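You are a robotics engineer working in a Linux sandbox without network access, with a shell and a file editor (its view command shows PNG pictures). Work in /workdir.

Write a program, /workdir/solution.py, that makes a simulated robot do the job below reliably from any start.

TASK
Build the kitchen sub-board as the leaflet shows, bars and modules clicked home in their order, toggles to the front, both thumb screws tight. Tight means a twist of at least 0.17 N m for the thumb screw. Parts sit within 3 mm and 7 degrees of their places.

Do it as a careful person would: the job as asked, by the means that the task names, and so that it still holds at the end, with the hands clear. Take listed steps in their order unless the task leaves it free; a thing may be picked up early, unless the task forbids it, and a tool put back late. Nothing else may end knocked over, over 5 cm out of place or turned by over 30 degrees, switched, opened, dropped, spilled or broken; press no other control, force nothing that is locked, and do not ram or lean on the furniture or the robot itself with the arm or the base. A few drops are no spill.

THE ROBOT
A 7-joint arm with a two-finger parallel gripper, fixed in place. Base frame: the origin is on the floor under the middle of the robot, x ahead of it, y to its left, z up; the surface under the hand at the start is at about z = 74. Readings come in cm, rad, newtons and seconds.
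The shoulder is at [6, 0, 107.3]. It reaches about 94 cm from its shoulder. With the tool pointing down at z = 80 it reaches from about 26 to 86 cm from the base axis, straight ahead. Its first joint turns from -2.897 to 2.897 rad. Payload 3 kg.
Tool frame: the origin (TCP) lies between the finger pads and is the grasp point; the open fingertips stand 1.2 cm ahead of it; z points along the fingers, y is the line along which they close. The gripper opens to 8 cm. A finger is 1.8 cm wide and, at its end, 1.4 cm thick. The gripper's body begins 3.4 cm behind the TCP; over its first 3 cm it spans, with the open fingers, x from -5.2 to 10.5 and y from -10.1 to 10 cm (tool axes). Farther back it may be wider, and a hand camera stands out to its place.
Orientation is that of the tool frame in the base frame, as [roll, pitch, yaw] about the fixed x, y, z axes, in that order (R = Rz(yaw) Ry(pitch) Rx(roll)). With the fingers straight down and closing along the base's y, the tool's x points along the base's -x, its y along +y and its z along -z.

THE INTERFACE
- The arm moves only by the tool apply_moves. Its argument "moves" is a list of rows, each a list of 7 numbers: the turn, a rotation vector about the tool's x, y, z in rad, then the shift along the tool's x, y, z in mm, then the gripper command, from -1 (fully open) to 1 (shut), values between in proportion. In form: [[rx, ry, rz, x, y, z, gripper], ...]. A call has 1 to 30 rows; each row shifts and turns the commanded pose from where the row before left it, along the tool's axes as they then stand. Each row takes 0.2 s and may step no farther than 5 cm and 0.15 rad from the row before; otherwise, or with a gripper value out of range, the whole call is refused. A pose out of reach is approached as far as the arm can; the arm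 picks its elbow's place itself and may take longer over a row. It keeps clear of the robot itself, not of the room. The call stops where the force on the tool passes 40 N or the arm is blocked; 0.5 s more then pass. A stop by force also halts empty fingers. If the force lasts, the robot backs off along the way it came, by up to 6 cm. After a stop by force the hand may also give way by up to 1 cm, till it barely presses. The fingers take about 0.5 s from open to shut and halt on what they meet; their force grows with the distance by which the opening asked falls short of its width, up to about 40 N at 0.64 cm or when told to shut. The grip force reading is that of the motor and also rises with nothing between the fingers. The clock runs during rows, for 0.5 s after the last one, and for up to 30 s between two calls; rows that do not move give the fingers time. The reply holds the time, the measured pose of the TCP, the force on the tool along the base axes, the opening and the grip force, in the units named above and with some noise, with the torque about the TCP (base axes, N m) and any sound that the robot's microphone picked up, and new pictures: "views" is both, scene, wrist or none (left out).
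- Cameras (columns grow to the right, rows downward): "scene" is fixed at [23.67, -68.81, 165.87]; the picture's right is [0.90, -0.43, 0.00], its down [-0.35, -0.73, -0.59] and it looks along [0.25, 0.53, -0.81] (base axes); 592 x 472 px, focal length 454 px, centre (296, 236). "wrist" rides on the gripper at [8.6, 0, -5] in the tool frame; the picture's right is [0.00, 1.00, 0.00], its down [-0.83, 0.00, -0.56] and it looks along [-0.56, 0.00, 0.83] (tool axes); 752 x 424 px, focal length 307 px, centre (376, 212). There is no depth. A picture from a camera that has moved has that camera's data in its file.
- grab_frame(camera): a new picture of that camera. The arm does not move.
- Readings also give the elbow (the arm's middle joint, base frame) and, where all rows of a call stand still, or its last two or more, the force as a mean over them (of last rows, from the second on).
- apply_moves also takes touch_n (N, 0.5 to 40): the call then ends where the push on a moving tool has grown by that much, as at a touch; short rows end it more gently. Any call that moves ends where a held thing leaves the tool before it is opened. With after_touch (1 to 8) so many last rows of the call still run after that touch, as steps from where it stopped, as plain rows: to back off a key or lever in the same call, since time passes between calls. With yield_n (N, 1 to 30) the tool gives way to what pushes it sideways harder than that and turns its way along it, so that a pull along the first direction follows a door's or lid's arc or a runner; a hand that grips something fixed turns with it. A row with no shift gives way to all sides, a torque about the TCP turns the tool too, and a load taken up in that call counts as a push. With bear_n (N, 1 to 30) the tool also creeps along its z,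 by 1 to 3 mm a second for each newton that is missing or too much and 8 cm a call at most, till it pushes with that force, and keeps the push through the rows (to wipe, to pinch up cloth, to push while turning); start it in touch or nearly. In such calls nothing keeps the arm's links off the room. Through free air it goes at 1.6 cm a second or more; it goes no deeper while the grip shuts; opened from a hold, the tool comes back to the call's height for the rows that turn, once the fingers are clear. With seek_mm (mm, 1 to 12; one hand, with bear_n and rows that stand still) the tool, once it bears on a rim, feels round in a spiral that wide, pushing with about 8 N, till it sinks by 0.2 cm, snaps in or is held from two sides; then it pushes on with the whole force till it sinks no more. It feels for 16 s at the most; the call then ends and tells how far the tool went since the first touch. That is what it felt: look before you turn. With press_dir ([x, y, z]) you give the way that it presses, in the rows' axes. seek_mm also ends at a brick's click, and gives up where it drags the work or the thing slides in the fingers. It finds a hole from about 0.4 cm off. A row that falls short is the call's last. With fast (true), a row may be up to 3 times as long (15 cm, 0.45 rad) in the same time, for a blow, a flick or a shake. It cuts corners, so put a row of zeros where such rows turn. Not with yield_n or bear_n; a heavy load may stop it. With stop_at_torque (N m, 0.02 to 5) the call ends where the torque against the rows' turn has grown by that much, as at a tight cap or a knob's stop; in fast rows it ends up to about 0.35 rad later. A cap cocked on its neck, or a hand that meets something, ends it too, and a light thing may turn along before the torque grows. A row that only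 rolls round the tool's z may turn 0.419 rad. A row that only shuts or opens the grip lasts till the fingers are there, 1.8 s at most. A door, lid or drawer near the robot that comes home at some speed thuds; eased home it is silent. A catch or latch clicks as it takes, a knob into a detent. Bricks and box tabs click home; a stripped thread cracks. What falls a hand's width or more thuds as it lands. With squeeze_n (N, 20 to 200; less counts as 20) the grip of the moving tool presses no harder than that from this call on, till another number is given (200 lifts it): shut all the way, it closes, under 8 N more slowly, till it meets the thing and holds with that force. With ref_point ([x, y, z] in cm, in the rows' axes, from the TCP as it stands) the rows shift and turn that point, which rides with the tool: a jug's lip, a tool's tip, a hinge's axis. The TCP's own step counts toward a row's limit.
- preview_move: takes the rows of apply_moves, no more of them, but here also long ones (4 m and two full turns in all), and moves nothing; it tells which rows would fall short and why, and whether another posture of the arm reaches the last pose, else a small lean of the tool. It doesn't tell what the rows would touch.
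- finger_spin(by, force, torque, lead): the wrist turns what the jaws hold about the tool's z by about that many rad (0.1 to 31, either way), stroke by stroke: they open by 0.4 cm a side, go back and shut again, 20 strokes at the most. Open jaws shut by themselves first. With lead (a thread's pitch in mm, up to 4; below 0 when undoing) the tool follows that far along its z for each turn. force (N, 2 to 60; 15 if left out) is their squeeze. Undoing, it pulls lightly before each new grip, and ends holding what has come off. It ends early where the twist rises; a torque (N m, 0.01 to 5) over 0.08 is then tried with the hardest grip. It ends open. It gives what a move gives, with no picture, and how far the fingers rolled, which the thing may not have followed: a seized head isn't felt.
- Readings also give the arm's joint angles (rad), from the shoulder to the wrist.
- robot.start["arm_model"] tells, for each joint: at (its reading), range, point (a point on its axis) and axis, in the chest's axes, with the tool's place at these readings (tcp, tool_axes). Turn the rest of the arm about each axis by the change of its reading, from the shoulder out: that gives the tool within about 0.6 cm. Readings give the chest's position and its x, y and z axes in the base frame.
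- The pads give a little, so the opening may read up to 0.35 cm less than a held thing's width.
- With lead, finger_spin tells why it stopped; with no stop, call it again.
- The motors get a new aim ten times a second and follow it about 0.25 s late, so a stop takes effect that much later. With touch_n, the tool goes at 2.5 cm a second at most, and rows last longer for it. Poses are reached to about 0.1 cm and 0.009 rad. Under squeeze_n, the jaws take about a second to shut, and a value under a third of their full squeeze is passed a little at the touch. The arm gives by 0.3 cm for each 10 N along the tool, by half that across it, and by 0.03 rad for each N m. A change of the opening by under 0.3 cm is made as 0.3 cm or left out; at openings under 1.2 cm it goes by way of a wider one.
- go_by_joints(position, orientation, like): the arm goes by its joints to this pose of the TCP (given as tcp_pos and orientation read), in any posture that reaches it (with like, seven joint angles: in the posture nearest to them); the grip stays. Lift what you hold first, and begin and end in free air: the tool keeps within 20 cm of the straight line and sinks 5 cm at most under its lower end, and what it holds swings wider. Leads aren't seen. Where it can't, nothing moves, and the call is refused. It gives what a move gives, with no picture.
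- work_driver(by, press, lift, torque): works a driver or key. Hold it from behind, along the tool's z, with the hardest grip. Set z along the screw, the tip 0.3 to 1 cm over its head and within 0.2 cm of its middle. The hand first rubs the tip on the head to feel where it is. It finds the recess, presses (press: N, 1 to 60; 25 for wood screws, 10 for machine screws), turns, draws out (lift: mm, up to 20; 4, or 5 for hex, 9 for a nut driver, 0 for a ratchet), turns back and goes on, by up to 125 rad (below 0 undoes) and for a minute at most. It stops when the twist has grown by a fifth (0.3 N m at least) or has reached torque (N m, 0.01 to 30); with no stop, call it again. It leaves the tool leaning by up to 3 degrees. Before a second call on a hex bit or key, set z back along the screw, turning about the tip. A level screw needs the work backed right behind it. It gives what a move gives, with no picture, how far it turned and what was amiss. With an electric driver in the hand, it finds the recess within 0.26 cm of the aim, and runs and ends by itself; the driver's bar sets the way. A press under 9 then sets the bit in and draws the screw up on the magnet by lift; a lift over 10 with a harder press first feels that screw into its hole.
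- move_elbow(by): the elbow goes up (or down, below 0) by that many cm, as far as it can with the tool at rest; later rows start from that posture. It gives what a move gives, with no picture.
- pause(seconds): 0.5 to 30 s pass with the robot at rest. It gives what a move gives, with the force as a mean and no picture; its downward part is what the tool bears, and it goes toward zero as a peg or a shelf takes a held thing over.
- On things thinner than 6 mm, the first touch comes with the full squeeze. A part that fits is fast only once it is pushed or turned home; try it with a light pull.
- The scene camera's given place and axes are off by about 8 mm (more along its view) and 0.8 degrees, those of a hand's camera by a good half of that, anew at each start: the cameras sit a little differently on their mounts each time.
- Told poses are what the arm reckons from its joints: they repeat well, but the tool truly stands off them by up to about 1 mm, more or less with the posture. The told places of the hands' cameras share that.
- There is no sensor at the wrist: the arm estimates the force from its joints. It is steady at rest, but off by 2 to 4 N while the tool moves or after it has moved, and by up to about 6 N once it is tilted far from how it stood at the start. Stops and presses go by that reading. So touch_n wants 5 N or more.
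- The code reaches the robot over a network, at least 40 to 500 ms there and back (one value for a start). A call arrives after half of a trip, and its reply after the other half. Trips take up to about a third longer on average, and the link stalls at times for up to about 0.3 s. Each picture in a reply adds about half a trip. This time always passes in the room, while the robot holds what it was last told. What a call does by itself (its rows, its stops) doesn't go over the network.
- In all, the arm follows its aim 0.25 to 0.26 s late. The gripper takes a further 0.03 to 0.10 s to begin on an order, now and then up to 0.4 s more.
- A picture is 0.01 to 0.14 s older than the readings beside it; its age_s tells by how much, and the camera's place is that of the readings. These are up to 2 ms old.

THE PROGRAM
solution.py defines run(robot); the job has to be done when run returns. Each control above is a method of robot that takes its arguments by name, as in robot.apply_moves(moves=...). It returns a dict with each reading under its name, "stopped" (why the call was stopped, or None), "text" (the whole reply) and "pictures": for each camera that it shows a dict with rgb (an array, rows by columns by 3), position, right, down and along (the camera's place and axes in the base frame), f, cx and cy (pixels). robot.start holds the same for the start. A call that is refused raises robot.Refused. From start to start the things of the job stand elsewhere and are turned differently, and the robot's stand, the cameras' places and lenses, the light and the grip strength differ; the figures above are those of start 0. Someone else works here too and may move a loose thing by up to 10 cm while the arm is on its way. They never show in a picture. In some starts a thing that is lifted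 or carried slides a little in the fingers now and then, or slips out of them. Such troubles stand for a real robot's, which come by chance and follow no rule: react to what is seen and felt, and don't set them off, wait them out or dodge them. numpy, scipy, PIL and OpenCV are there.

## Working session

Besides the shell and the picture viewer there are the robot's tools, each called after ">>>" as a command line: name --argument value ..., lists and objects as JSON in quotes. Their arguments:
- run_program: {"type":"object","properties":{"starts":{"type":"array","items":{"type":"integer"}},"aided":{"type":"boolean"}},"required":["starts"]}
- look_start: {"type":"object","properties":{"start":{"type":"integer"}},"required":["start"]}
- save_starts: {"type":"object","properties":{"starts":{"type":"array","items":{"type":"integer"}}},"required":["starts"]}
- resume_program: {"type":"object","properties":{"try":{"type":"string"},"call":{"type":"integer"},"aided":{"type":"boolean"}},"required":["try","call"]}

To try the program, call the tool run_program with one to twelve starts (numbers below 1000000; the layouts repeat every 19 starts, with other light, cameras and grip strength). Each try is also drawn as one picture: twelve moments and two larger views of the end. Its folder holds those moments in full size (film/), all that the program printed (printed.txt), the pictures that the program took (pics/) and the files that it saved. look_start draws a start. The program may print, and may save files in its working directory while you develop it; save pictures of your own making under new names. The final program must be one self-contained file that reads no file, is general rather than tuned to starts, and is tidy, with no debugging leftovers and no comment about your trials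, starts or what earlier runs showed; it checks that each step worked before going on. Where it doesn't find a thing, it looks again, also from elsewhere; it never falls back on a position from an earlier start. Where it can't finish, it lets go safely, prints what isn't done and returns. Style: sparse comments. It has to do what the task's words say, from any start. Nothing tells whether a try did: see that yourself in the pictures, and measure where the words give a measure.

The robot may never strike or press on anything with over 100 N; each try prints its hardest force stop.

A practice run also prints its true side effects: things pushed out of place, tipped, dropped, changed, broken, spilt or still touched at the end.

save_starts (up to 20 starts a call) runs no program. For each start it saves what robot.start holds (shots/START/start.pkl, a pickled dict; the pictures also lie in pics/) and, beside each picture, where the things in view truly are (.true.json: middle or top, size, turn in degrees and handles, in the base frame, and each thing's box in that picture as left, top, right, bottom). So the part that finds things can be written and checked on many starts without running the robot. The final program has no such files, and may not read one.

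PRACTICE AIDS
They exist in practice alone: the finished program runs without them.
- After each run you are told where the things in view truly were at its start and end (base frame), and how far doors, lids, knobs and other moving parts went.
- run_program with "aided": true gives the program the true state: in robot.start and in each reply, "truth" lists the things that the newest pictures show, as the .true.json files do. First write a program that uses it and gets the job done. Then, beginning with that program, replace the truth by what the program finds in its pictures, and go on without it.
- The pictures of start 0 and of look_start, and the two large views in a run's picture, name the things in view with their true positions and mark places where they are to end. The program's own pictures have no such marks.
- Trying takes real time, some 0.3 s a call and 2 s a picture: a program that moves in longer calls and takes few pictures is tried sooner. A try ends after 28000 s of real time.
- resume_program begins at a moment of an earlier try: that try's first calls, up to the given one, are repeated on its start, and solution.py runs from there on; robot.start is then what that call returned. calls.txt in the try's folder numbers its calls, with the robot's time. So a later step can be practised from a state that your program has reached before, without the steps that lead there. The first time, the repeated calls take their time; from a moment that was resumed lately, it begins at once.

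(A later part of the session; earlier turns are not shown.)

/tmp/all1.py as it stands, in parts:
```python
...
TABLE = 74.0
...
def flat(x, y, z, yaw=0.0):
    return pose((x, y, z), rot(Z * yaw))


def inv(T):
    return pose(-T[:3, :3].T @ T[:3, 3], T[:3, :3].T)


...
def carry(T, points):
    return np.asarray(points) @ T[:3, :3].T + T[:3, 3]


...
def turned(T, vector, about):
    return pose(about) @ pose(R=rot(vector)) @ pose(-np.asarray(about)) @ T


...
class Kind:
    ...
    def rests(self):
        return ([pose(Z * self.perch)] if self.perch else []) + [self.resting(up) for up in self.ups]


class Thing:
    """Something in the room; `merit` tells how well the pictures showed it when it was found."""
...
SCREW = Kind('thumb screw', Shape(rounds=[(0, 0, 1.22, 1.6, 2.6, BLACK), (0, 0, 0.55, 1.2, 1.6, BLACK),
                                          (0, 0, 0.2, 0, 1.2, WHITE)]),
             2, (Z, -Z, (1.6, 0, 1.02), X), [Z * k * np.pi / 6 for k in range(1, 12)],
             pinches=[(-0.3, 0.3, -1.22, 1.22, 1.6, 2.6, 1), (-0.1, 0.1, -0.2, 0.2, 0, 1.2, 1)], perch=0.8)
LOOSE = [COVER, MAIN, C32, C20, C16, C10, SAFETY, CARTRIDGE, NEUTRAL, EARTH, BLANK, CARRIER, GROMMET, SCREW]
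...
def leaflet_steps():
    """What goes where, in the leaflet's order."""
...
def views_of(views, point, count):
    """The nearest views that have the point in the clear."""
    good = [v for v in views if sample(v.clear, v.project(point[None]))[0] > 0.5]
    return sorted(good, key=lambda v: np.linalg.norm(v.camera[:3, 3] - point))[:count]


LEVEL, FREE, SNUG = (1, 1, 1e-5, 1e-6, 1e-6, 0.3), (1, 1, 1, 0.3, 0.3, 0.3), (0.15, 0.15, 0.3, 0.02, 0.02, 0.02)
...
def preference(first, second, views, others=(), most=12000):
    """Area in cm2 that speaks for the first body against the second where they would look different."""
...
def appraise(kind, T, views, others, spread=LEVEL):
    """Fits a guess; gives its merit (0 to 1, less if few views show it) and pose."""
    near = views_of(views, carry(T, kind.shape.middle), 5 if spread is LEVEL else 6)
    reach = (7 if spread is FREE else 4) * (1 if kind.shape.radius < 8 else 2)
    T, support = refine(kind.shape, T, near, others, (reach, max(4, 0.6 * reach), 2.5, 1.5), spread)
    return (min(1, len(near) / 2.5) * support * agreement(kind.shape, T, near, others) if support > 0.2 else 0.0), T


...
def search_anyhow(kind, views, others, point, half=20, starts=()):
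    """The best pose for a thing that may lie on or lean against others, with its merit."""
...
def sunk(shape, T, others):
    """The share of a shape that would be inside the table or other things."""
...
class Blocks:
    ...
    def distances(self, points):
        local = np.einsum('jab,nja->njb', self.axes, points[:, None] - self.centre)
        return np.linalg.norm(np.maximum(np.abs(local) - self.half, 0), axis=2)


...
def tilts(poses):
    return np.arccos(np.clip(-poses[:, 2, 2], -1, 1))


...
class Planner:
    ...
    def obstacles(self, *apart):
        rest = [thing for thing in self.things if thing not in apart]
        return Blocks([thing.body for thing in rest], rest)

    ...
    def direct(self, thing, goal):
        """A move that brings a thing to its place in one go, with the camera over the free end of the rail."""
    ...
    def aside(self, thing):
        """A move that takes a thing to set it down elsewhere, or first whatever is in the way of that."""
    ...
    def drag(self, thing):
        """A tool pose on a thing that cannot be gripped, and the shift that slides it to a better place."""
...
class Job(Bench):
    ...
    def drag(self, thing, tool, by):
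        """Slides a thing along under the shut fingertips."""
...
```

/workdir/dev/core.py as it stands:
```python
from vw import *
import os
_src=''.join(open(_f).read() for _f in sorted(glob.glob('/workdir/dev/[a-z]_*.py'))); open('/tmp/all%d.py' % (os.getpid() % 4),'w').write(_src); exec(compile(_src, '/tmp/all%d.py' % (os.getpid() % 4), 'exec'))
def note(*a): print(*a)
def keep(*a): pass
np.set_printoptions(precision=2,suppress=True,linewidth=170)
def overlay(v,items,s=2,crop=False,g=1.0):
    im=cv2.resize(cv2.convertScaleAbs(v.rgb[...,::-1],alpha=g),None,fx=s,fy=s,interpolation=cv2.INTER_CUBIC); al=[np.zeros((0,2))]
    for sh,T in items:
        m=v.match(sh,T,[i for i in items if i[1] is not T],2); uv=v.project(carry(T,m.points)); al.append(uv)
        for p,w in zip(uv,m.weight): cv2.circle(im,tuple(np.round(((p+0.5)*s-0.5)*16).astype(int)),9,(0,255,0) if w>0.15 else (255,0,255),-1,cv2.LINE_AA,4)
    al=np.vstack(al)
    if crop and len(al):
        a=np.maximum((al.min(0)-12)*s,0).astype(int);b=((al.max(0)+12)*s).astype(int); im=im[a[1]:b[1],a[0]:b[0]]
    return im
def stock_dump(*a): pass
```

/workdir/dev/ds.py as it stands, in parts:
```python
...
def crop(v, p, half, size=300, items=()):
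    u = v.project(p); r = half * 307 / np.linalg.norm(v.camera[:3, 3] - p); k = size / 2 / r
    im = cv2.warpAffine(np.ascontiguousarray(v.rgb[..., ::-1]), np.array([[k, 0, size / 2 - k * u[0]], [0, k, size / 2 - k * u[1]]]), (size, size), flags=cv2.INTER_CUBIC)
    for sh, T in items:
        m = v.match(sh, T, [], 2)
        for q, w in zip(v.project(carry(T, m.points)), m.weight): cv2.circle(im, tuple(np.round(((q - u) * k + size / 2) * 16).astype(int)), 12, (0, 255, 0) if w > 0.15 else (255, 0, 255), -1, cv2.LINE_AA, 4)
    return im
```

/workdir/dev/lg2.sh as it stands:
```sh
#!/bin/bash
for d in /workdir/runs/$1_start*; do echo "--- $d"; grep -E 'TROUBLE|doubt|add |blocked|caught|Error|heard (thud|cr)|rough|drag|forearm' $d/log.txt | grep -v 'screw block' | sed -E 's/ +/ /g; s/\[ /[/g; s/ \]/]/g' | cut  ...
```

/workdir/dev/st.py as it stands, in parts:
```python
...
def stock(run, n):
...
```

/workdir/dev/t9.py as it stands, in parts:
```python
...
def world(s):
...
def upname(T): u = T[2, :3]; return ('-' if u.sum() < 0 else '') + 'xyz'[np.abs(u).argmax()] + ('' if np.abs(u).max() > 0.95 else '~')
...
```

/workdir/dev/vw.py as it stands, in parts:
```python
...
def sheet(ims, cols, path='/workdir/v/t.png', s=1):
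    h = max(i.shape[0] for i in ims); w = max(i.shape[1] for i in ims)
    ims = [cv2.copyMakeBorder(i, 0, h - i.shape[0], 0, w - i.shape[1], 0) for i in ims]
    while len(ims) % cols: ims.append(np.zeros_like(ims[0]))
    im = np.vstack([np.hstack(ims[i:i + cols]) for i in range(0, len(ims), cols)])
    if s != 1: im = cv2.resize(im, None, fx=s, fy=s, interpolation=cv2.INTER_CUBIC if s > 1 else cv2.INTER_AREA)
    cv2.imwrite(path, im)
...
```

```bash
cd /workdir/dev; ./lg2.sh 030 130 | awk '/^---/{n=0} {n++; if (n<45) print}'
```

```text
--- /workdir/runs/030_start59
430 heard thud
430 TROUBLE DROPPED 32 A breaker [48.4 41.36 90.63] t=963
443 add 32 A breaker 0.71 [59.66 54.43 74.87] [-1. 0. -0.]
519 TROUBLE DROPPED 20 A breaker [49.81 40.16 90.74] t=1146
532 add 20 A breaker 0.72 [52.16 46.31 80.29] [0.89 0. -0.46]
743 TROUBLE DROPPED cover [50. 33.93 92.01] t=1602
756 add cover 0.66 [54.52 28.35 80.54] [-0.35 -0. 0.94]
787 heard thud
787 TROUBLE DROPPED thumb screw [23.63 48.23 87.53] t=1716
799 add thumb screw 0.72 [21.69 48.2 75.3] [0. -0. 1.]
805 TROUBLE the thumb screw is not between the fingers [21.97 48.19 76.72] t=1766
817 add thumb screw 0.64 [30.29 52.37 75.3] [-0. 0. -1.]
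866 add thumb screw 0.63 [24.43 58.74 75.22] [1. -0. 0.]
875 TROUBLE DROPPED thumb screw [60.64 37.79 91.09] t=2085
877 heard thud
1025 TROUBLE the thumb screw is not in sight [20.04 79.72 96.71] t=2634
1176 TROUBLE the thumb screw is not in sight [20.23 79.81 96.45] t=3180
1326 add doubtful thumb screw 0.29 [14.98 23.09 74.13]
1328 TROUBLE the thumb screw is not where it was [15.02 22.32 86.59] t=3752
1479 TROUBLE the thumb screw is not in sight [85.03 14.42 96.44] t=4294
1631 TROUBLE the thumb screw is not in sight [85.03 14.36 96.43] t=4839
1780 TROUBLE the thumb screw is not in sight [84.98 14.3 96.3] t=5383
1931 TROUBLE the thumb screw is not in sight [84.87 14.33 96.13] t=5931
2081 TROUBLE the thumb screw is not in sight [85. 14.38 96.4] t=6487
2231 TROUBLE the thumb screw is not in sight [85. 14.31 96.19] t=7029
2380 TROUBLE the thumb screw is not in sight [84.95 14.33 96.56] t=7577
2534 TROUBLE the thumb screw is not in sight [84.93 14.32 96.24] t=8126
2684 TROUBLE the thumb screw is not in sight [84.9 14.18 96.3] t=8664
2833 TROUBLE the thumb screw is not in sight [85.02 14.2 96.32] t=9222
2984 TROUBLE the thumb screw is not in sight [84.99 14.35 96.31] t=9770
--- /workdir/runs/030_start60
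457 heard thud
457 TROUBLE DROPPED 32 A breaker [41.37 34.3 90.35] t=1000
471 add 32 A breaker 0.75 [52.34 47.6 78.09] [-0. 1. -0.]
606 heard thud
606 TROUBLE DROPPED 16 A breaker [43.95 49.69 91.69] t=1271
619 doubt 10 A breaker 0.00 0.60
619 add 16 A breaker 0.73 [41.36 54.81 74.87] [1. -0. 0.]
619 add 10 A breaker 0.79 [32.85 59.46 74.87] [1. -0. -0.]
726 == blank module rough [0.71 -0.26 3.49] 6.60 [17.19] [30.75 76.49 74.91] t=1512
753 add blank module 0.79 [15.93 64.19 74.87] [1. 0. -0.]
821 TROUBLE DROPPED cover [45.98 30.44 92.58] t=1735
834 add cover 0.71 [56.05 36.38 78.97] [-0. 0.38 0.92]
861 heard thud
861 TROUBLE DROPPED thumb screw [20.98 42.51 87.96] t=1844
874 add thumb screw 0.69 [18.18 43.86 75.3] [0. 0. 1.]
909 heard thud
909 TROUBLE DROPPED thumb screw [48.94 35.81 87.9] t=2111
921 add thumb screw 0.46 [58.02 48.41 75.22] [1. 0. 0.]
921 add thumb screw 0.71 [58.08 48.13 74.66] [0.65 0.29 0.7]
956 TROUBLE the thumb screw is not home [53.8 30.24 86.04] t=2731
968 add thumb screw 0.71 [54.1 30.79 80.41] [0. 0.02 1.]
997 TROUBLE the thumb screw is not home [53.18 30.41 86.08] t=3354
1009 add thumb screw 0.70 [53.07 30.21 80.41] [0.02 -0. 1.]
1043 TROUBLE the thumb screw is not home [53.75 30.45 86.03] t=3955
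1055 add thumb screw 0.72 [53.81 30.25 80.41] [-0.01 -0.01 1.]
1082 TROUBLE the thumb screw is not home [53.26 30.52 86.05] t=4473
1094 add thumb screw 0.60 [73.71 40.08 75.3] [0. -0. -1.]
1125 add thumb screw 0.60 [66.68 16.47 75.22] [1. -0. 0.]
--- /workdir/runs/030_start61
185 TROUBLE it slipped out of the fingers [56.87 12.62 88.06] t=448
198 add neutral bar 0.75 [57.73 18.34 74.69] [-0. 1. -0.]
524 TROUBLE DROPPED 20 A breaker [42.49 44.89 90.47] t=1141
527 heard thud, thud
731 TROUBLE the 20 A breaker is not in sight [50.74 39.01 85.13] t=1820
841 add 20 A breaker 0.69 [70.98 75.06 78.09] [0. -1. 0.]
841 TROUBLE the 20 A breaker cannot be taken [53.1 64.35 96.48] t=2218
902 add 20 A breaker 0.68 [70.61 74.82 78.09] [-0. -1. 0.]
902 TROUBLE the 20 A breaker cannot be taken [53.05 64.35 96.36] t=2409
955 add 20 A breaker 0.70 [71.16 75.09 77.99] [0.03 -1. -0.03]
955 TROUBLE the 20 A breaker cannot be taken [53.26 64.25 96.37] t=2560
1016 add 20 A breaker 0.73 [70.93 74.98 77.99] [0.03 -1. -0.05]
1016 TROUBLE the 20 A breaker cannot be taken [53.28 64.24 96.5] t=2764
1075 add 20 A breaker 0.72 [70.48 74.61 78.17] [-0.01 -1. -0.06]
1075 TROUBLE the 20 A breaker cannot be taken [53.3 64.24 96.38] t=2965
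1137 add 20 A breaker 0.71 [70.58 74.67 78.03] [0.04 -1. -0.05]
1137 TROUBLE the 20 A breaker cannot be taken [53.12 64.26 96.47] t=3163
1187 add 20 A breaker 0.65 [69.44 74.18 78.09] [-0. -1. -0.]
1187 TROUBLE the 20 A breaker cannot be taken [53.02 64.27 96.42] t=3315
1250 add 20 A breaker 0.74 [70.49 74.65 78.21] [-0.02 -1. -0.08]
1250 TROUBLE the 20 A breaker cannot be taken [53.18 64.3 96.52] t=3501
1311 add 20 A breaker 0.71 [70.53 74.63 78.23] [-0.01 -1. -0.08]
1311 TROUBLE the 20 A breaker cannot be taken [53.23 64.2 96.44] t=3702
1372 add 20 A breaker 0.66 [70.74 75.01 78.09] [-0. -1. 0.]
1372 TROUBLE the 20 A breaker cannot be taken [53.16 64.32 96.48] t=3908
1431 add 20 A breaker 0.74 [71.07 74.87 78.11] [0.01 -1. -0.09]
1431 TROUBLE the 20 A breaker cannot be taken [53.17 64.24 96.49] t=4100
1492 add 20 A breaker 0.65 [69.31 74.29 78.09] [-0. -1. -0.]
1492 TROUBLE the 20 A breaker cannot be taken [53.17 64.19 96.52] t=4302
1553 add 20 A breaker 0.72 [70.76 74.99 78.1] [0. -1. -0.01]
1553 TROUBLE the 20 A breaker cannot be taken [53.25 64.37 96.62] t=4490
1616 add 20 A breaker 0.72 [70.98 74.78 77.97] [0.04 -1. -0.09]
1616 TROUBLE the 20 A breaker cannot be taken [53.12 64.25 96.38] t=4692
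1666 add 20 A breaker 0.71 [70.73 74.91 78.03] [0.02 -1. -0.02]
1666 TROUBLE the 20 A breaker cannot be taken [53.09 64.16 96.34] t=4848
--- /workdir/runs/030_start62
384 heard thud
384 TROUBLE DROPPED 32 A breaker [34.19 46.25 94.07] t=874
396 add 32 A breaker 0.67 [39.28 64.88 74.87] [1. -0. 0.]
563 TROUBLE DROPPED 16 A breaker [32.13 53.6 91.5] t=1241
575 doubt 10 A breaker 0.00 0.60
575 add 16 A breaker 0.75 [19.34 55.35 74.87] [1. -0. 0.]
575 add 10 A breaker 0.78 [23.6 66.38 74.87] [1. -0. 0.]
730 TROUBLE DROPPED cover [48.19 34.32 92.91] t=1618
743 add cover 0.66 [52.95 38.77 79.01] [0. 0.39 0.92]
774 TROUBLE DROPPED thumb screw [21.21 45.65 87.92] t=1740
786 add thumb screw 0.71 [20.35 46.08 81.99] [0.02 0. 1.]
823 TROUBLE DROPPED thumb screw [33.82 49.19 87.82] t=2046
835 add thumb screw 0.78 [31.99 50.51 81.98] [-0. 0.01 1.]
--- /workdir/runs/030_start63
255 heard thud
255 TROUBLE it slipped out of the fingers [31.15 32.67 86.58] t=583
267 add surge carrier 0.37 [29.84 36.43 74.87] [-1. -0. 0.]
267 add surge carrier 0.76 [29.98 36.51 75.56] [0.96 0.02 -0.3]
470 TROUBLE DROPPED 20 A breaker [39.86 51.86 90.59] t=1046
482 doubt 10 A breaker 0.21 0.60
482 add 20 A breaker 0.71 [42.14 57.89 74.87] [1. -0. -0.]
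482 add 10 A breaker 0.66 [34.88 53.21 77.68] [-0. 0. 1.]
550 heard thud
550 TROUBLE DROPPED 16 A breaker [23.06 68.1 90.63] t=1229
562 add 16 A breaker 0.73 [20.68 69.85 77.69] [-0. -0. 1.]
657 heard thud
657 TROUBLE it slipped out of the fingers [79.19 25.99 92.31] t=1454
669 add cover 0.68 [75.54 22.54 75.92] [-0. -0. 1.]
701 TROUBLE DROPPED thumb screw [32.25 41.67 87.77] t=1539
714 add thumb screw 0.65 [32.78 41.34 81.97] [-1. 0.02 0.01]
743 add thumb screw 0.67 [23. 57.59 75.22] [1. -0. 0.]
786 heard thud
786 TROUBLE DROPPED thumb screw [35.62 48.81 87.67] t=1898
829 TROUBLE the thumb screw cannot be taken [25.19 57.75 107.85] t=2015
839 add thumb screw 0.62 [36.62 82.08 75.22] [1. 0. -0.]
839 TROUBLE the thumb screw cannot be taken [36.88 73.94 102.06] t=2056
849 add thumb screw 0.62 [36.62 82.06 75.22] [1. 0. -0.]
849 TROUBLE the thumb screw cannot be taken [36.83 73.92 102.02] t=2091
859 add thumb screw 0.58 [36.61 82.09 75.22] [1. -0. -0.]
859 TROUBLE the thumb screw cannot be taken [36.85 73.93 102.04] t=2126
869 add thumb screw 0.63 [36.63 82.1 75.22] [1. -0. 0.]
869 TROUBLE the thumb screw cannot be taken [36.85 73.97 102.04] t=2162
879 add thumb screw 0.58 [36.62 82.13 75.22] [1. 0. 0.]
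879 TROUBLE the thumb screw cannot be taken [36.87 73.93 102.11] t=2196
889 add thumb screw 0.58 [36.63 82.09 75.22] [1. -0. -0.]
889 TROUBLE the thumb screw cannot be taken [36.8 73.95 102.14] t=2232
899 add thumb screw 0.65 [36.62 82.07 75.22] [1. 0. -0.]
899 TROUBLE the thumb screw cannot be taken [36.83 73.91 102.15] t=2267
910 add thumb screw 0.59 [36.63 82.07 75.22] [1. 0. -0.]
910 TROUBLE the thumb screw cannot be taken [36.97 73.91 101.95] t=2303
920 add thumb screw 0.64 [36.64 82.1 75.22] [1. 0. -0.]
920 TROUBLE the thumb screw cannot be taken [37.07 73.97 101.99] t=2339
930 add thumb screw 0.62 [36.62 82.11 75.22] [1. 0. -0.]
930 TROUBLE the thumb screw cannot be taken [36.99 73.99 101.97] t=2372
940 add thumb screw 0.60 [36.62 82.1 75.22] [1. -0. 0.]
940 TROUBLE the thumb screw cannot be taken [36.92 74.05 101.99] t=2406
950 add thumb screw 0.65 [36.61 82.1 75.22] [1. -0. 0.]
```

```bash
cd /workdir/dev; export OMP_NUM_THREADS=1 OPENBLAS_NUM_THREADS=1; awk '$1>=512 && $1<=545' ../runs/030_start61/log.txt | sed -E 's/ +/ /g' | cut -c1-170; sed -n '519,529p' ../runs/030_start61/calls.txt | cut -c1-260; echo; awk '$1>=895 && $1<=1000' ../runs/030_start60/log.txt | sed -E 's/ +/ /g' | cut -c1-170; echo;  awk '$1>=786 && $1<=880' ../runs/030_start59/log.txt | sed -E 's/ +/ /g' | cut -c1-170; cat st.py
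```

```text
514 short [0.06 0. 0.75] [0. 0. 0.] [ 0.78 0.39 0.34 2.2 -0.24 0.58 -1.02] [0.83] False
516 relook 0.78/0.60 [ 0.11 0.18 -0. ] 0.08
519 second 0.62 [-0.27 0.17 -0.14] 0.27
521 width 4.50 19.10 off [-0.05 0.25 0.26] [0.11 0.03 0.04]
524 TROUBLE DROPPED 20 A breaker [42.49 44.89 90.47] t=1141
527 heard thud, thud
537 anyhow 20 A breaker [0.25 0.24 0.23 0.23] [28]
542 short [-0.27 -0.11 0.24] [-0. -0. -0.] [ 0.3 0.78 -0.07 0.91 -0.12 1.74 -0.55] [0.44] False
519 1132.9 s apply_moves
520 1134.3 s apply_moves
521 1135.6 s apply_moves
522 1137.2 s apply_moves
523 1139.2 s apply_moves
524 1141.1 s apply_moves
525 1142.1 s apply_moves
526 1143.9 s apply_moves
527 1150.6 s apply_moves
528 1151.9 s apply_moves
529 1153.0 s apply_moves

895 spin 3.65 [ 0.19 -1.19 -3.32] the twist at the wrist rose to the torque asked for
896 check 0.04 the twist at the wrist rose to the torque asked for
898 after 0.66 [ 0.48 -0.66 -0.23] home True
898 == thumb screw final [-0.24 0. 3.08] 2.44 [0.04] [ 3.95 50.18 76.14] t=2085
901 relook 0.70/0.60 [ 0.03 -0.17 -0. ] 0.01
904 second 0.64 [-0.09 0.05 -0.05] 0.03
905 width 2.41 17.60 off [ 0.52 0.3 -0.05] [ 0.04 0.07 -0.42]
909 heard thud
909 TROUBLE DROPPED thumb screw [48.94 35.81 87.9 ] t=2111
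921 add thumb screw 0.46 [58.02 48.41 75.22] [1. 0. 0.]
921 anyhow thumb screw [0.71 0.65 0.64 0.64] []
921 add thumb screw 0.71 [58.08 48.13 74.66] [0.65 0.29 0.7 ]
921 == thumb screw final [-0.24 0. 3.5 ] 2.44 [11.19] [58.08 48.13 74.66] t=2134
923 relook 0.64/0.60 [-0.22 0.6 -0. ] 1.13
926 second 0.47 [-0.81 0.79 -0.09] 3.73
929 width 2.39 17.20 off [-0.03 0.23 0.18] [-0.28 -0.16 -0.59]
933 in hand 0.46 0.46 [-0.37 -0.08 -0.03] [0.01 0.03 0. ]
937 in hand 0.43 0.43 [-0. -0.02 -0. ] [0. 0.18 0. ]
937 case 0.58 [-0.07 0.04 -0.1 ]
939 over [-0.06 0.41 15.71] F [-0.57 0.71 -0.7 ] 
940 touch [-0.4 0.34 -1.99] F [ 0.35 0.5 -0.2 ] 
947 spin 19.90 [-2.51 0.99 -1.24] 
948 spin 18.85 [-4.21 -0.51 -0.04] 
949 spin 18.85 [-3.71 0.59 -0.64] 
950 spin 18.85 [-4.31 0.59 0.56] 
951 spin 15.71 [-5.11 0.09 0.46] 
952 spin 15.71 [-3.11 -0.41 0.46] 
953 spin 18.85 [-2.41 -0.71 1.06] 
954 spin 15.71 [-2.91 -0.81 1.06] 
956 after 0.11 [-0.25 0. -0.07] home False
956 TROUBLE the thumb screw is not home [53.8 30.24 86.04] t=2731
968 anyhow thumb screw [0.71 0.71 0.71 0.71] [0]
968 add thumb screw 0.71 [54.1 30.79 80.41] [0. 0.02 1. ]
968 == thumb screw final [-0.24 0. 3.22] 2.44 [1.22] [54.1 30.79 80.41] t=2756
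970 relook 0.61/0.60 [ 0.06 0.09 -0. ] 0.25
974 second 0.60 [ 0.01 0.07 -0.02] 0.14
975 width 2.38 18.10 off [0.39 0.08 0.34] [-0.05 -0.24 0.19]
980 in hand 0.37 0.37 [-0.14 -0.04 -0.04] [ 0. -0.89 0. ]
984 in hand 0.47 0.47 [-0.09 -0.01 0.06] [ 0. -0.12 0. ]
984 case 0.81 [ 0.58 -0.57 0.25]
985 over [ 0.32 0.17 16.06] F [ 0.28 -0.71 -0.3 ] 
986 touch [-0.66 0.03 -1.84] F [ 0.71 -0.71 -0.4 ] 
988 spin 16.75 [-1.71 2.6 -0.99] 
989 spin 18.85 [-2.11 2. 0.71] 
990 spin 18.85 [-4.81 1.6 0.81] 
991 spin 18.85 [-6.51 0.4 0.81] 
992 spin 18.85 [-7.01 0.7 0.81] 
993 spin 18.85 [-6.81 0.9 0.71] 
994 spin 15.71 [-9.31 2. 1.11] 
995 spin 15.71 [-9.71 2. 1.21] 
997 after 0.06 [ 0.05 0.11 -0.39] home False
997 TROUBLE the thumb screw is not home [53.18 30.41 86.08] t=3354

787 heard thud
787 TROUBLE DROPPED thumb screw [23.63 48.23 87.53] t=1716
799 add thumb screw 0.72 [21.69 48.2 75.3 ] [ 0. -0. 1.]
799 == thumb screw final [-0.24 0. 2.8 ] 2.44 [0.] [21.69 48.2 75.3 ] t=1745
802 relook 0.68/0.60 [0.36 0.21 0. ] 0.00
805 second 0.16 [ 0. -0.01 -0. ] 0.00
805 TROUBLE the thumb screw is not between the fingers [21.97 48.19 76.72] t=1766
817 add thumb screw 0.64 [30.29 52.37 75.3 ] [-0. 0. -1.]
817 == thumb screw final [-0.24 0. 2.94] 2.44 [0.06] [12.7 52.34 76.17] t=1793
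819 relook 0.72/0.60 [-0.1 -0.19 0. ] 0.03
822 second 0.67 [-0.02 0.17 -0.18] 0.01
823 width 2.39 22.70 off [-0.27 0.34 -0.47] [ 0.2 -0.23 0.11]
827 in hand 0.62 0.62 [-0.25 0.07 -0.11] [0. 0.67 0. ]
830 in hand 0.63 0.63 [-0.08 0.06 0.04] [ 0. -0.13 0. ]
830 case 0.82 [-0.26 0.08 -0.12]
831 over [-0.08 0.06 15.76] F [ 0.99 0.14 -0.6 ] 
832 touch [-0.07 0.12 5.46] F [ 0.92 -0.07 0.4 ] 9: the force on the tool changed by as much a
834 spin 19.55 [ 0.1 0.81 -0.08] 
835 spin 15.71 [ 0.9 0.01 -2.18] 
836 spin 2.44 [ 0.7 -0.09 -1.88] the twist at the wrist rose to the torque asked for
837 check 0.02 the twist at the wrist rose to the torque asked for
839 after 0.66 [ 0.01 -0. 0.71] home True
839 == thumb screw aside [ 0.7 0. -0.45] 0.40 [60.] [30.29 52.37 75.3 ] t=1989
841 relook 0.60/0.60 [-0.07 -0.16 -0. ] 0.00
844 second 0.52 [-0.05 -0.1 0.03] 0.00
845 width 0.29 38.20 off [ 0.49 -0.46 -0. ] [ 0.06 -0.1 -0.09]
849 in hand 0.00 0.00 [-0. 0. -0.] [ 0. -0. 0.]
852 down [ 0.36 -0.1 0.36] [ 1.1 -1.8 1.6] True [25.69 58.24 75.22] [1. 0. 0.]
866 add thumb screw 0.63 [24.43 58.74 75.22] [ 1. -0. 0.]
866 == thumb screw final [1.08 0. 2.94] 2.44 [55.] [24.43 58.74 75.22] t=2058
868 relook 0.68/0.60 [-0.05 0.13 0. ] 0.08
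871 second 0.62 [0.18 0.47 0.17] 0.50
872 width 2.38 22.80 off [-0.64 -0.26 -0.17] [ 0.46 -0.12 -0.18]
875 TROUBLE DROPPED thumb screw [60.64 37.79 91.09] t=2085
877 heard thud
from ds import *
def stock(run, n):
    d = pickle.load(open(glob.glob('/workdir/runs/%s/stock%04d.pkl' % (run.replace(':', '_start'), n))[0], 'rb'))
    vs = []
    for x in d['views']:
        v = View(dict(rgb=x['rgb'], right=X, down=Y, along=Z, position=0 * X, f=x['f'], cx=376, cy=212), d['mount'], x['tool']); v.opening = x['opening']; v.hide_fingers(0.15); vs.append(v)
    things = []
    for n_, T, m, f in d['things']:
        t = Thing(KIND[n_], T, m); t.fitted = f; things.append(t)
    return d, vs, things
if __name__ == '__main__':
    d, vs, things = stock(sys.argv[1], int(sys.argv[2])); half = float(sys.argv[3]) if len(sys.argv) > 3 else 14
    p = np.array(eval(sys.argv[4])) if len(sys.argv) > 4 else d['point']
    print(d['point'], len(vs))
    sheet([crop(v, p, half, 440) for v in views_of(vs, p, 6)], 3)
```

```bash
cd /workdir/dev; export OMP_NUM_THREADS=1 OPENBLAS_NUM_THREADS=1; ls ../runs/030_start63/stock* ../runs/030_start61/stock08* ../runs/030_start60/stock*| tr '\n' ' ' | sed 's#../runs/##g'; cat > t22.py <<'EOF'
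from st import *
ims = []
for run, n, p, half in (('030:63', 839, (36.6, 82.1, 75.2), 4), ('030:61', 841, (70.9, 75, 78), 14), ('030:60', 921, (58, 48.1, 75), 4), ('030:60', 968, (54.1, 30.8, 81.5), 4)):
    d, vs, things = stock(run, n); p = np.array(p); near_ = views_of(vs, p, 4); print(run, n, len(vs), len(near_))
    row = [lab(crop(v, p, half, 330), '%s/%d' % (run, n)) for v in near_]
    ims += row + [np.zeros((330, 330, 3), np.uint8)] * (4 - len(row))
sheet(ims, 4)
EOF
python t22.py
```

```text
030_start60/stock0471.pkl 030_start60/stock0619.pkl 030_start60/stock0753.pkl 030_start60/stock0811.pkl 030_start60/stock0834.pkl 030_start60/stock0874.pkl 030_start60/stock0921.pkl 030_start60/stock0968.pkl 030_start60/stock1009.pkl 030_start60/stock1055.pkl 030_start60/stock1094.pkl 030_start60/stock1125.pkl 030_start61/stock0807.pkl 030_start61/stock0819.pkl 030_start61/stock0830.pkl 030_start61/stock0841.pkl 030_start61/stock0851.pkl 030_start61/stock0862.pkl 030_start61/stock0891.pkl 030_start63/stock0267.pkl 030_start63/stock0482.pkl 030_start63/stock0562.pkl 030_start63/stock0648.pkl 030_start63/stock0669.pkl 030_start63/stock0714.pkl 030_start63/stock0743.pkl 030_start63/stock0799.pkl 030_start63/stock0829.pkl 030_start63/stock0839.pkl 030_start63/stock0849.pkl 030_start63/stock0859.pkl 030_start63/stock0869.pkl 030_start63/stock0879.pkl 030_start63/stock0889.pkl 030_start63/stock0899.pkl 030_start63/stock0910.pkl 030_start63/stock0920.pkl 030_start63/stock0930.pkl 030_start63/stock0940.pkl 030_start63/stock0950.pkl 030_start63/stock0960.pkl 030_start63/stock0970.pkl 030:63 839 4 4
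030:61 841 5 3
030:60 921 5 4
030:60 968 5 4
```

View /workdir/v/t.png

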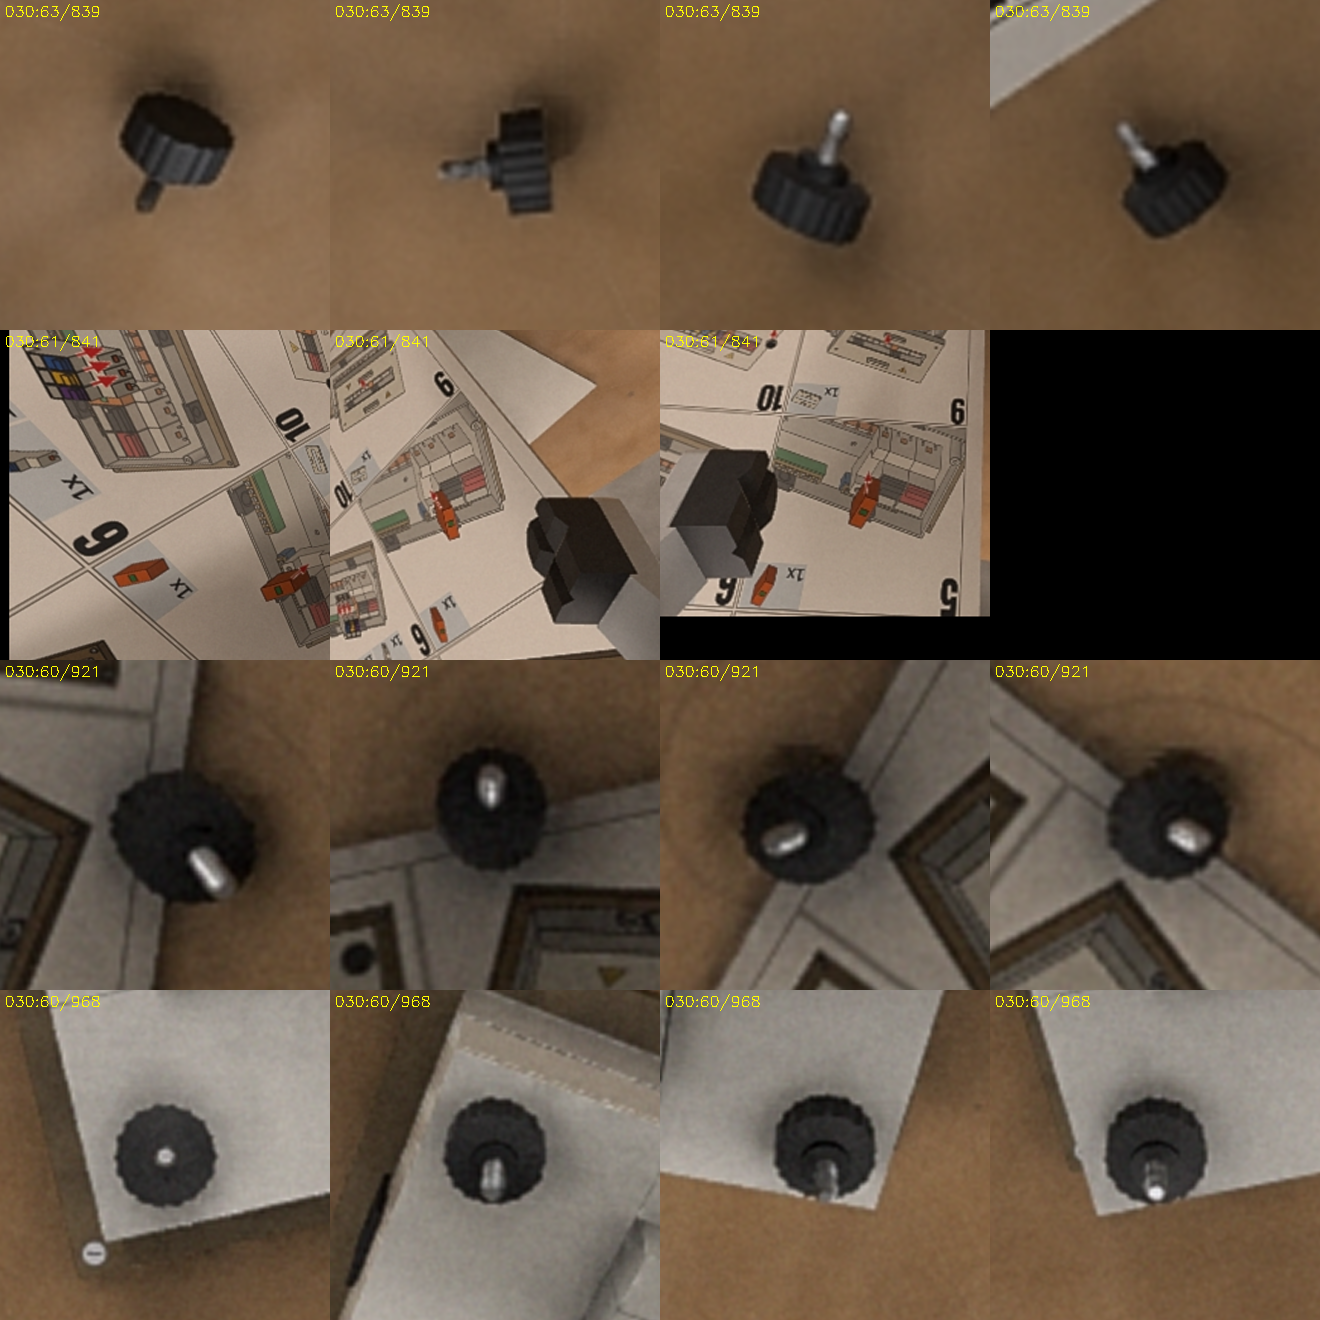

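```bash
cd /workdir/dev; export OMP_NUM_THREADS=1 OPENBLAS_NUM_THREADS=1; cat t9.py; cat ds.py; cat t12.py; ls ../shots | tr '\n' ' '; ls ../runs/030_start63 | grep -v '^v0\|^stock' 
```

```text
from ds import *
import time
def world(s):
    f = 'cal/W%d.pkl' % s
    if not os.path.exists(f):
        d = survey(s); pl = Plan(d['views'], d['case'] @ pose((-5, 3, 0)), (70, 36), 0.2)
        pickle.dump(({k: v for k, v in d['start'].items() if k != 'pictures'}, d['case'], pl.spots()), open(f, 'wb'))
    start, case, spots = pickle.load(open(f, 'rb'))
    things = [Thing(CASE, case), Thing(LEAFLET, pickle.load(open('cal/L%d.pkl' % s, 'rb')))] + [Thing(KIND[n], P) for n, P in pickle.load(open('cal/F%d.pkl' % s, 'rb'))]
    P = Planner(Kinematics(start), things); P.spots = spots
    return P, case
def upname(T): u = T[2, :3]; return ('-' if u.sum() < 0 else '') + 'xyz'[np.abs(u).argmax()] + ('' if np.abs(u).max() > 0.95 else '~')
if __name__ == '__main__':
  for s in map(int, sys.argv[1:]):
    P, case = world(s); t = time.time(); out = []
    for kind, place in ((x.kind, x.place) for x in leaflet_steps()):
        thing = min((x for x in P.things if x.kind is kind and not x.fitted), key=lambda x: np.linalg.norm(x.middle - P.model.shoulder)); txt = []
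        for k in range(5):
            m = P.direct(thing, case @ place) or P.aside(thing)
            if not m:
                t0 = time.time(); dr = P.drag(thing); txt.append('DRAG %s %.0fs' % (dr and (dr[0][:3, 3] - thing.middle, dr[1]), time.time() - t0))
                if dr: thing.T = shifted(thing.T, dr[1]); continue
            if m: m.goal = case @ place if m.final else P.resting_place(m, inv(m.grip))
            if m is None: txt.append('NONE'); break
            if not m.final or kind in (SCREW, COVER) and tilts(np.array([m.goal @ m.grip]))[0] > 0.1: txt.append('%s%s>%s %.1f%s %.0f/%.0f' % ('' if m.thing is thing else '[%s]' % m.thing.kind.name[:4], upname(m.source), 'F' if m.final else upname(m.goal), m.width, ('' if m.opening - m.width > 1 else '!') + 'R' * m.rough, *np.degrees(tilts(np.array([m.source, m.goal]) @ m.grip))) + ' q%s' % np.round(P.model.postures(np.array([m.source, m.goal]) @ m.grip)[0][:, 4:6].ravel(), 1))
            m.thing.T = m.goal
            if m.final: break
        if s < 0: print(kind.name, m and (place @ m.grip)[:3, 3] - place[:3, 3], m and (place @ m.grip)[:3, 0], m and m.width)
        thing.T = case @ place; thing.fitted = True
        if txt: out.append(kind.name[:2] + kind.name[-3:] + ': ' + ', '.join(txt))
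    print(s, ' | '.join(out), '%.0fs' % (time.time() - t), flush=True)
from core import *
def survey(s):
    d = pickle.load(open(glob.glob('/workdir/runs/00[5-8]_start%d/survey.pkl' % s)[0], 'rb'))
    mount = np.eye(4)
    if os.path.exists('/workdir/dev/cal/%d.pkl' % s):
        mount, d['case'] = pickle.load(open('/workdir/dev/cal/%d.pkl' % s, 'rb'))
    vs = []
    for p, T, w in d['data']:
        v = View(p, mount, T); v.opening = w; v.hide_fingers(0.15 if mount[:3, 3].any() else 0.7); vs.append(v)
    d['views'] = vs; d['mount'] = mount
    return d
NAMES = {'cable grommet': GROMMET, 'board cover': COVER, 'ten amp breaker': C10, 'twenty amp breaker': C20, 'sixteen amp breaker': C16, 'thirty-two amp breaker': C32,
         'blank module': BLANK, 'main switch module': MAIN, 'safety switch module': SAFETY, 'surge arrester carrier': CARRIER, 'surge cartridge': CARTRIDGE, 'neutral bar': NEUTRAL, 'earth bar': EARTH}
KIND = {k.name: k for k in LOOSE + [BLOCK, CASE, LEAFLET]}
def crop(v, p, half, size=300, items=()):
    u = v.project(p); r = half * 307 / np.linalg.norm(v.camera[:3, 3] - p); k = size / 2 / r
    im = cv2.warpAffine(np.ascontiguousarray(v.rgb[..., ::-1]), np.array([[k, 0, size / 2 - k * u[0]], [0, k, size / 2 - k * u[1]]]), (size, size), flags=cv2.INTER_CUBIC)
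    for sh, T in items:
        m = v.match(sh, T, [], 2)
        for q, w in zip(v.project(carry(T, m.points)), m.weight): cv2.circle(im, tuple(np.round(((q - u) * k + size / 2) * 16).astype(int)), 12, (0, 255, 0) if w > 0.15 else (255, 0, 255), -1, cv2.LINE_AA, 4)
    return im
from st import *
import time
ims = []
for a in sys.argv[1:]:
    run, n, name = a.split('/')[:3]; d, vs, things = stock(run, int(n)); kind = next(k for k in LOOSE if k.name.startswith(name)); p = d['point']
    mine = sorted((t for t in things if t.kind is kind), key=lambda t: np.linalg.norm(t.middle - p))
    if a.count('/') > 2: mine = [mine[int(a.split('/')[3])]]
    gone = mine[0] if len(mine) == kind.count or a.count('/') > 2 else None
    if gone: things.remove(gone)
    t = time.time(); m, T = search_anyhow(kind, vs, [t.body for t in things], p)
    print(a, '%.2f' % m, carry(T, kind.shape.middle), T[2, :3], gone and (gone.middle, gone.T[2, :3]), '%.0fs' % (time.time() - t), flush=True)
    ims += [crop(v, carry(T, kind.shape.middle), kind.shape.radius + 1.5, 230, [(kind.shape, T)]) for v in views_of(vs, carry(T, kind.shape.middle), 3)]
sheet(ims, 6)
0 1 10 11 12 13 14 15 16 17 18 2 3 4 5 6 7 8 9 calls.txt
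film
film.png
log.txt
pics
printed.txt
solution.py
```

```bash
cd /workdir/dev; export OMP_NUM_THREADS=1 OPENBLAS_NUM_THREADS=1; cat > t23.py <<'EOF'
from t9 import *
s = int(sys.argv[1]); P, case = world(s); rng = np.random.default_rng(1)
P.things[:] = P.things[:2]
for t in P.things[:1]: t.fitted = True
sp = P.spots; loc = carry(inv(case), np.c_[sp[:, :2], np.full(len(sp), TABLE)]); print('table in case frame', loc.min(0), loc.max(0), 'case', case[:3, 3])
kind = next(k for k in LOOSE if k.name.startswith(sys.argv[2])); place = next(x.place for x in leaflet_steps() if x.kind is kind)
r = np.linalg.norm(sp[:, :2] - P.model.shoulder[:2], axis=1); blocks = P.obstacles()
free = blocks.distances(np.c_[sp[:, :2], np.full(len(sp), TABLE + 1)]).min(1) > kind.shape.radius + 0.3
lo, hi = map(float, sys.argv[3:5])
for k in rng.choice(np.flatnonzero(free & (r > lo) & (r < hi) & (sp[:, 2] > 1.5)), int(sys.argv[5])):
    rest = kind.rests()[rng.integers(bool(kind.perch), len(kind.rests()))]; thing = Thing(kind, flat(*sp[k, :2], TABLE, rng.uniform(0, 6.3)) @ rest); thing.facing_known = True; P.things.append(thing); t = time.time()
    m = P.direct(thing, case @ place) or P.aside(thing); dr = None if m else P.drag(thing)
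    print('r %.0f' % r[k], loc[k, :2], upname(thing.T), ('final' if m.final else 'rough' if m.rough else 'aside') + ' %.0f' % np.degrees(tilts(np.array([m.source @ m.grip]))[0]) if m else 'drag %s %.0f' % (dr[1], np.degrees(tilts(dr[0][None])[0])) if dr else 'NONE', '%.0fs' % (time.time() - t), flush=True)
    P.things.remove(thing)
EOF
(timeout 500 python t23.py 6 thumb 74 98 30 | sort -k2 -n > /tmp/a.txt) & timeout 500 python t23.py 6 grom 74 98 30 | sort -k2 -n > /tmp/b.txt; wait; paste /tmp/a.txt /tmp/b.txt | column -t -s$'\t' | cut -c1-200
```

```text
bash: column: command not found
```

```bash
cat /tmp/a.txt; echo; cat /tmp/b.txt
```

```text
table in case frame [-67.8  -23.4   -0.03] [64.2  36.6   0.07] case [44.89 37.83 73.98]
r 75 [-29.4  15. ] x rough 17 2s
r 75 [-48.6   3. ] x~ aside 3 1s
r 75 [-60.6  -9. ] x~ aside 3 1s
r 76 [-19.8  19.8] -z NONE 4s
r 77 [ 4.2 22.2] z NONE 24s
r 77 [-39.   12.6] -z aside 60 1s
r 80 [-65.4  -6.6] z final 15 1s
r 82 [28.2 22.2] z final 15 2s
r 83 [-31.8  22.2] -z aside 60 1s
r 84 [-60.6   5.4] -z aside 60 1s
r 85 [16.2 29.4] z NONE 28s
r 85 [40.2 19.8] z final 30 5s
r 87 [-15.   31.8] z NONE 27s
r 87 [-53.4  15. ] -z aside 60 1s
r 87 [-67.8   0.6] z final 30 5s
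r 88 [-29.4  29.4] x NONE 2s
r 88 [37.8 24.6] -z aside 60 1s
r 88 [49.8 17.4] z final 35 9s
r 89 [-31.8  29.4] x~ NONE 3s
r 89 [21.  31.8] x~ NONE 4s
r 90 [-60.6  12.6] -z aside 45 6s
r 90 [25.8 31.8] -z NONE 13s
r 90 [61.8 10.2] x NONE 4s
r 91 [-29.4  31.8] x NONE 2s
r 93 [-36.6  31.8] x~ NONE 4s
r 94 [-58.2  19.8] x~ NONE 4s
r 95 [-65.4  15. ] x NONE 5s
r 96 [-31.8  36.6] z NONE 37s
r 96 [-43.8  31.8] x NONE 5s
r 97 [-34.2  36.6] x NONE 3s

table in case frame [-67.8  -23.4   -0.03] [64.2  36.6   0.07] case [44.89 37.83 73.98]
r 74 [25.8 15. ] -z aside 35 0s
r 75 [-15.   19.8] y NONE 1s
r 75 [-48.6   3. ] x aside 0 1s
r 75 [-60.6  -9. ] x aside 0 1s
r 76 [-36.6  12.6] y aside 0 0s
r 77 [ 4.2 22.2] z NONE 3s
r 80 [-65.4  -6.6] z final 0 0s
r 81 [25.8 22.2] z aside 15 1s
r 83 [-31.8  22.2] y NONE 1s
r 83 [-58.2   5.4] y aside 30 0s
r 85 [13.8 29.4] z NONE 3s
r 85 [40.2 19.8] z aside 30 2s
r 86 [-51.  15.] y aside 30 0s
r 86 [33.  24.6] y aside 30 1s
r 87 [-67.8   0.6] z aside 30 1s
r 88 [-17.4  31.8] z NONE 4s
r 88 [-58.2  12.6] y aside 30 1s
r 89 [-31.8  29.4] -z NONE 5s
r 89 [21.  31.8] x NONE 8s
r 89 [52.2 17.4] z aside 45 2s
r 90 [-34.2  29.4] x NONE 7s
r 90 [25.8 31.8] y NONE 3s
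r 91 [-31.8  31.8] -z NONE 7s
r 92 [-55.8  19.8] x NONE 12s
r 93 [-36.6  31.8] x NONE 9s
r 93 [-63.  15.] -z NONE 11s
r 95 [-67.8  12.6] -z NONE 10s
r 96 [-31.8  36.6] z NONE 8s
r 96 [-43.8  31.8] -z NONE 11s
r 97 [-34.2  36.6] -z NONE 8s
```

```bash
cd /workdir/dev; export OMP_NUM_THREADS=1 OPENBLAS_NUM_THREADS=1; cat > t24.py <<'EOF'
from st import *
for a in '030:60/921 030:60/968 030:60/1009 030:60/1055 030:60/1094 030:60/874 030:62/786 030:62/835 030:63/714 030:63/839 030:59/799 030:59/817'.split():
    run, n = a.split('/'); d, vs, things = stock(run, int(n)); p = d['point']
    others = [t.body for t in things]; m, T = search_anyhow(SCREW, vs, others, p)
    if T is None: continue
    m2, T2 = appraise(SCREW, turned(T, np.pi * T[:3, 0], carry(T, (0, 0, 2.1))), vs, others, FREE)
    print(a, '%.2f %.2f' % (m, m2), carry(T, SCREW.shape.middle), T[2, :3], T2[2, :3], 'vote %.2f' % preference((SCREW.shape, T2), (SCREW.shape, T), vs, others), 'sunk %.2f %.2f' % (sunk(SCREW.shape, T, others), sunk(SCREW.shape, T2, others)), flush=True)
EOF
python t24.py 2>&1 | grep -v anyhow
```

```text
030:60/921 0.71 0.64 [58.08 48.13 74.66] [0.65 0.29 0.7 ] [ 0.62 -0.3  -0.73] vote 0.98 sunk 0.02 0.00
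030:60/968 0.71 0.68 [54.1  30.79 80.41] [0.   0.02 1.  ] [ 0.02 -0.03 -1.  ] vote 1.02 sunk 0.04 0.00
030:60/1009 0.70 0.67 [53.07 30.21 80.41] [ 0.02 -0.    1.  ] [ 0.03  0.01 -1.  ] vote 0.98 sunk 0.00 0.00
030:60/1055 0.72 0.68 [53.81 30.25 80.41] [ 0.01 -0.02  1.  ] [ 0.03 -0.   -1.  ] vote 1.06 sunk 0.04 0.00
030:60/1094 0.62 0.61 [73.74 40.07 75.27] [-0.04 -0.01 -1.  ] [-0.01  0.    1.  ] vote -1.97 sunk 0.00 0.07
030:60/874 0.69 0.37 [18.13 43.84 75.33] [-0.    0.06  1.  ] [-0.   -0.06 -1.  ] vote -1.05 sunk 0.00 0.00
030:62/786 0.71 0.34 [20.35 46.08 81.99] [0.02 0.   1.  ] [ 0.02 -0.01 -1.  ] vote -1.14 sunk 0.00 0.00
030:62/835 0.78 0.38 [31.99 50.51 81.98] [-0.    0.01  1.  ] [-0.   -0.01 -1.  ] vote -1.33 sunk 0.00 0.00
030:63/714 0.65 0.50 [32.78 41.34 81.97] [-1.    0.02  0.01] [-1.   -0.02 -0.01] vote -2.13 sunk 0.00 0.00
030:63/839 0.62 0.36 [36.63 82.07 75.24] [ 0.07 -1.   -0.01] [0.07 1.   0.03] vote -3.82 sunk 0.00 0.00
030:59/799 0.73 0.38 [21.67 48.2  75.32] [-0.02 -0.02  1.  ] [-0.02  0.02 -1.  ] vote -1.16 sunk 0.00 0.00
030:59/817 0.68 0.65 [30.29 52.39 73.73] [ 0.   -0.03  1.  ] [ 0.02  0.02 -1.  ] vote 0.93 sunk 0.06 0.00
```

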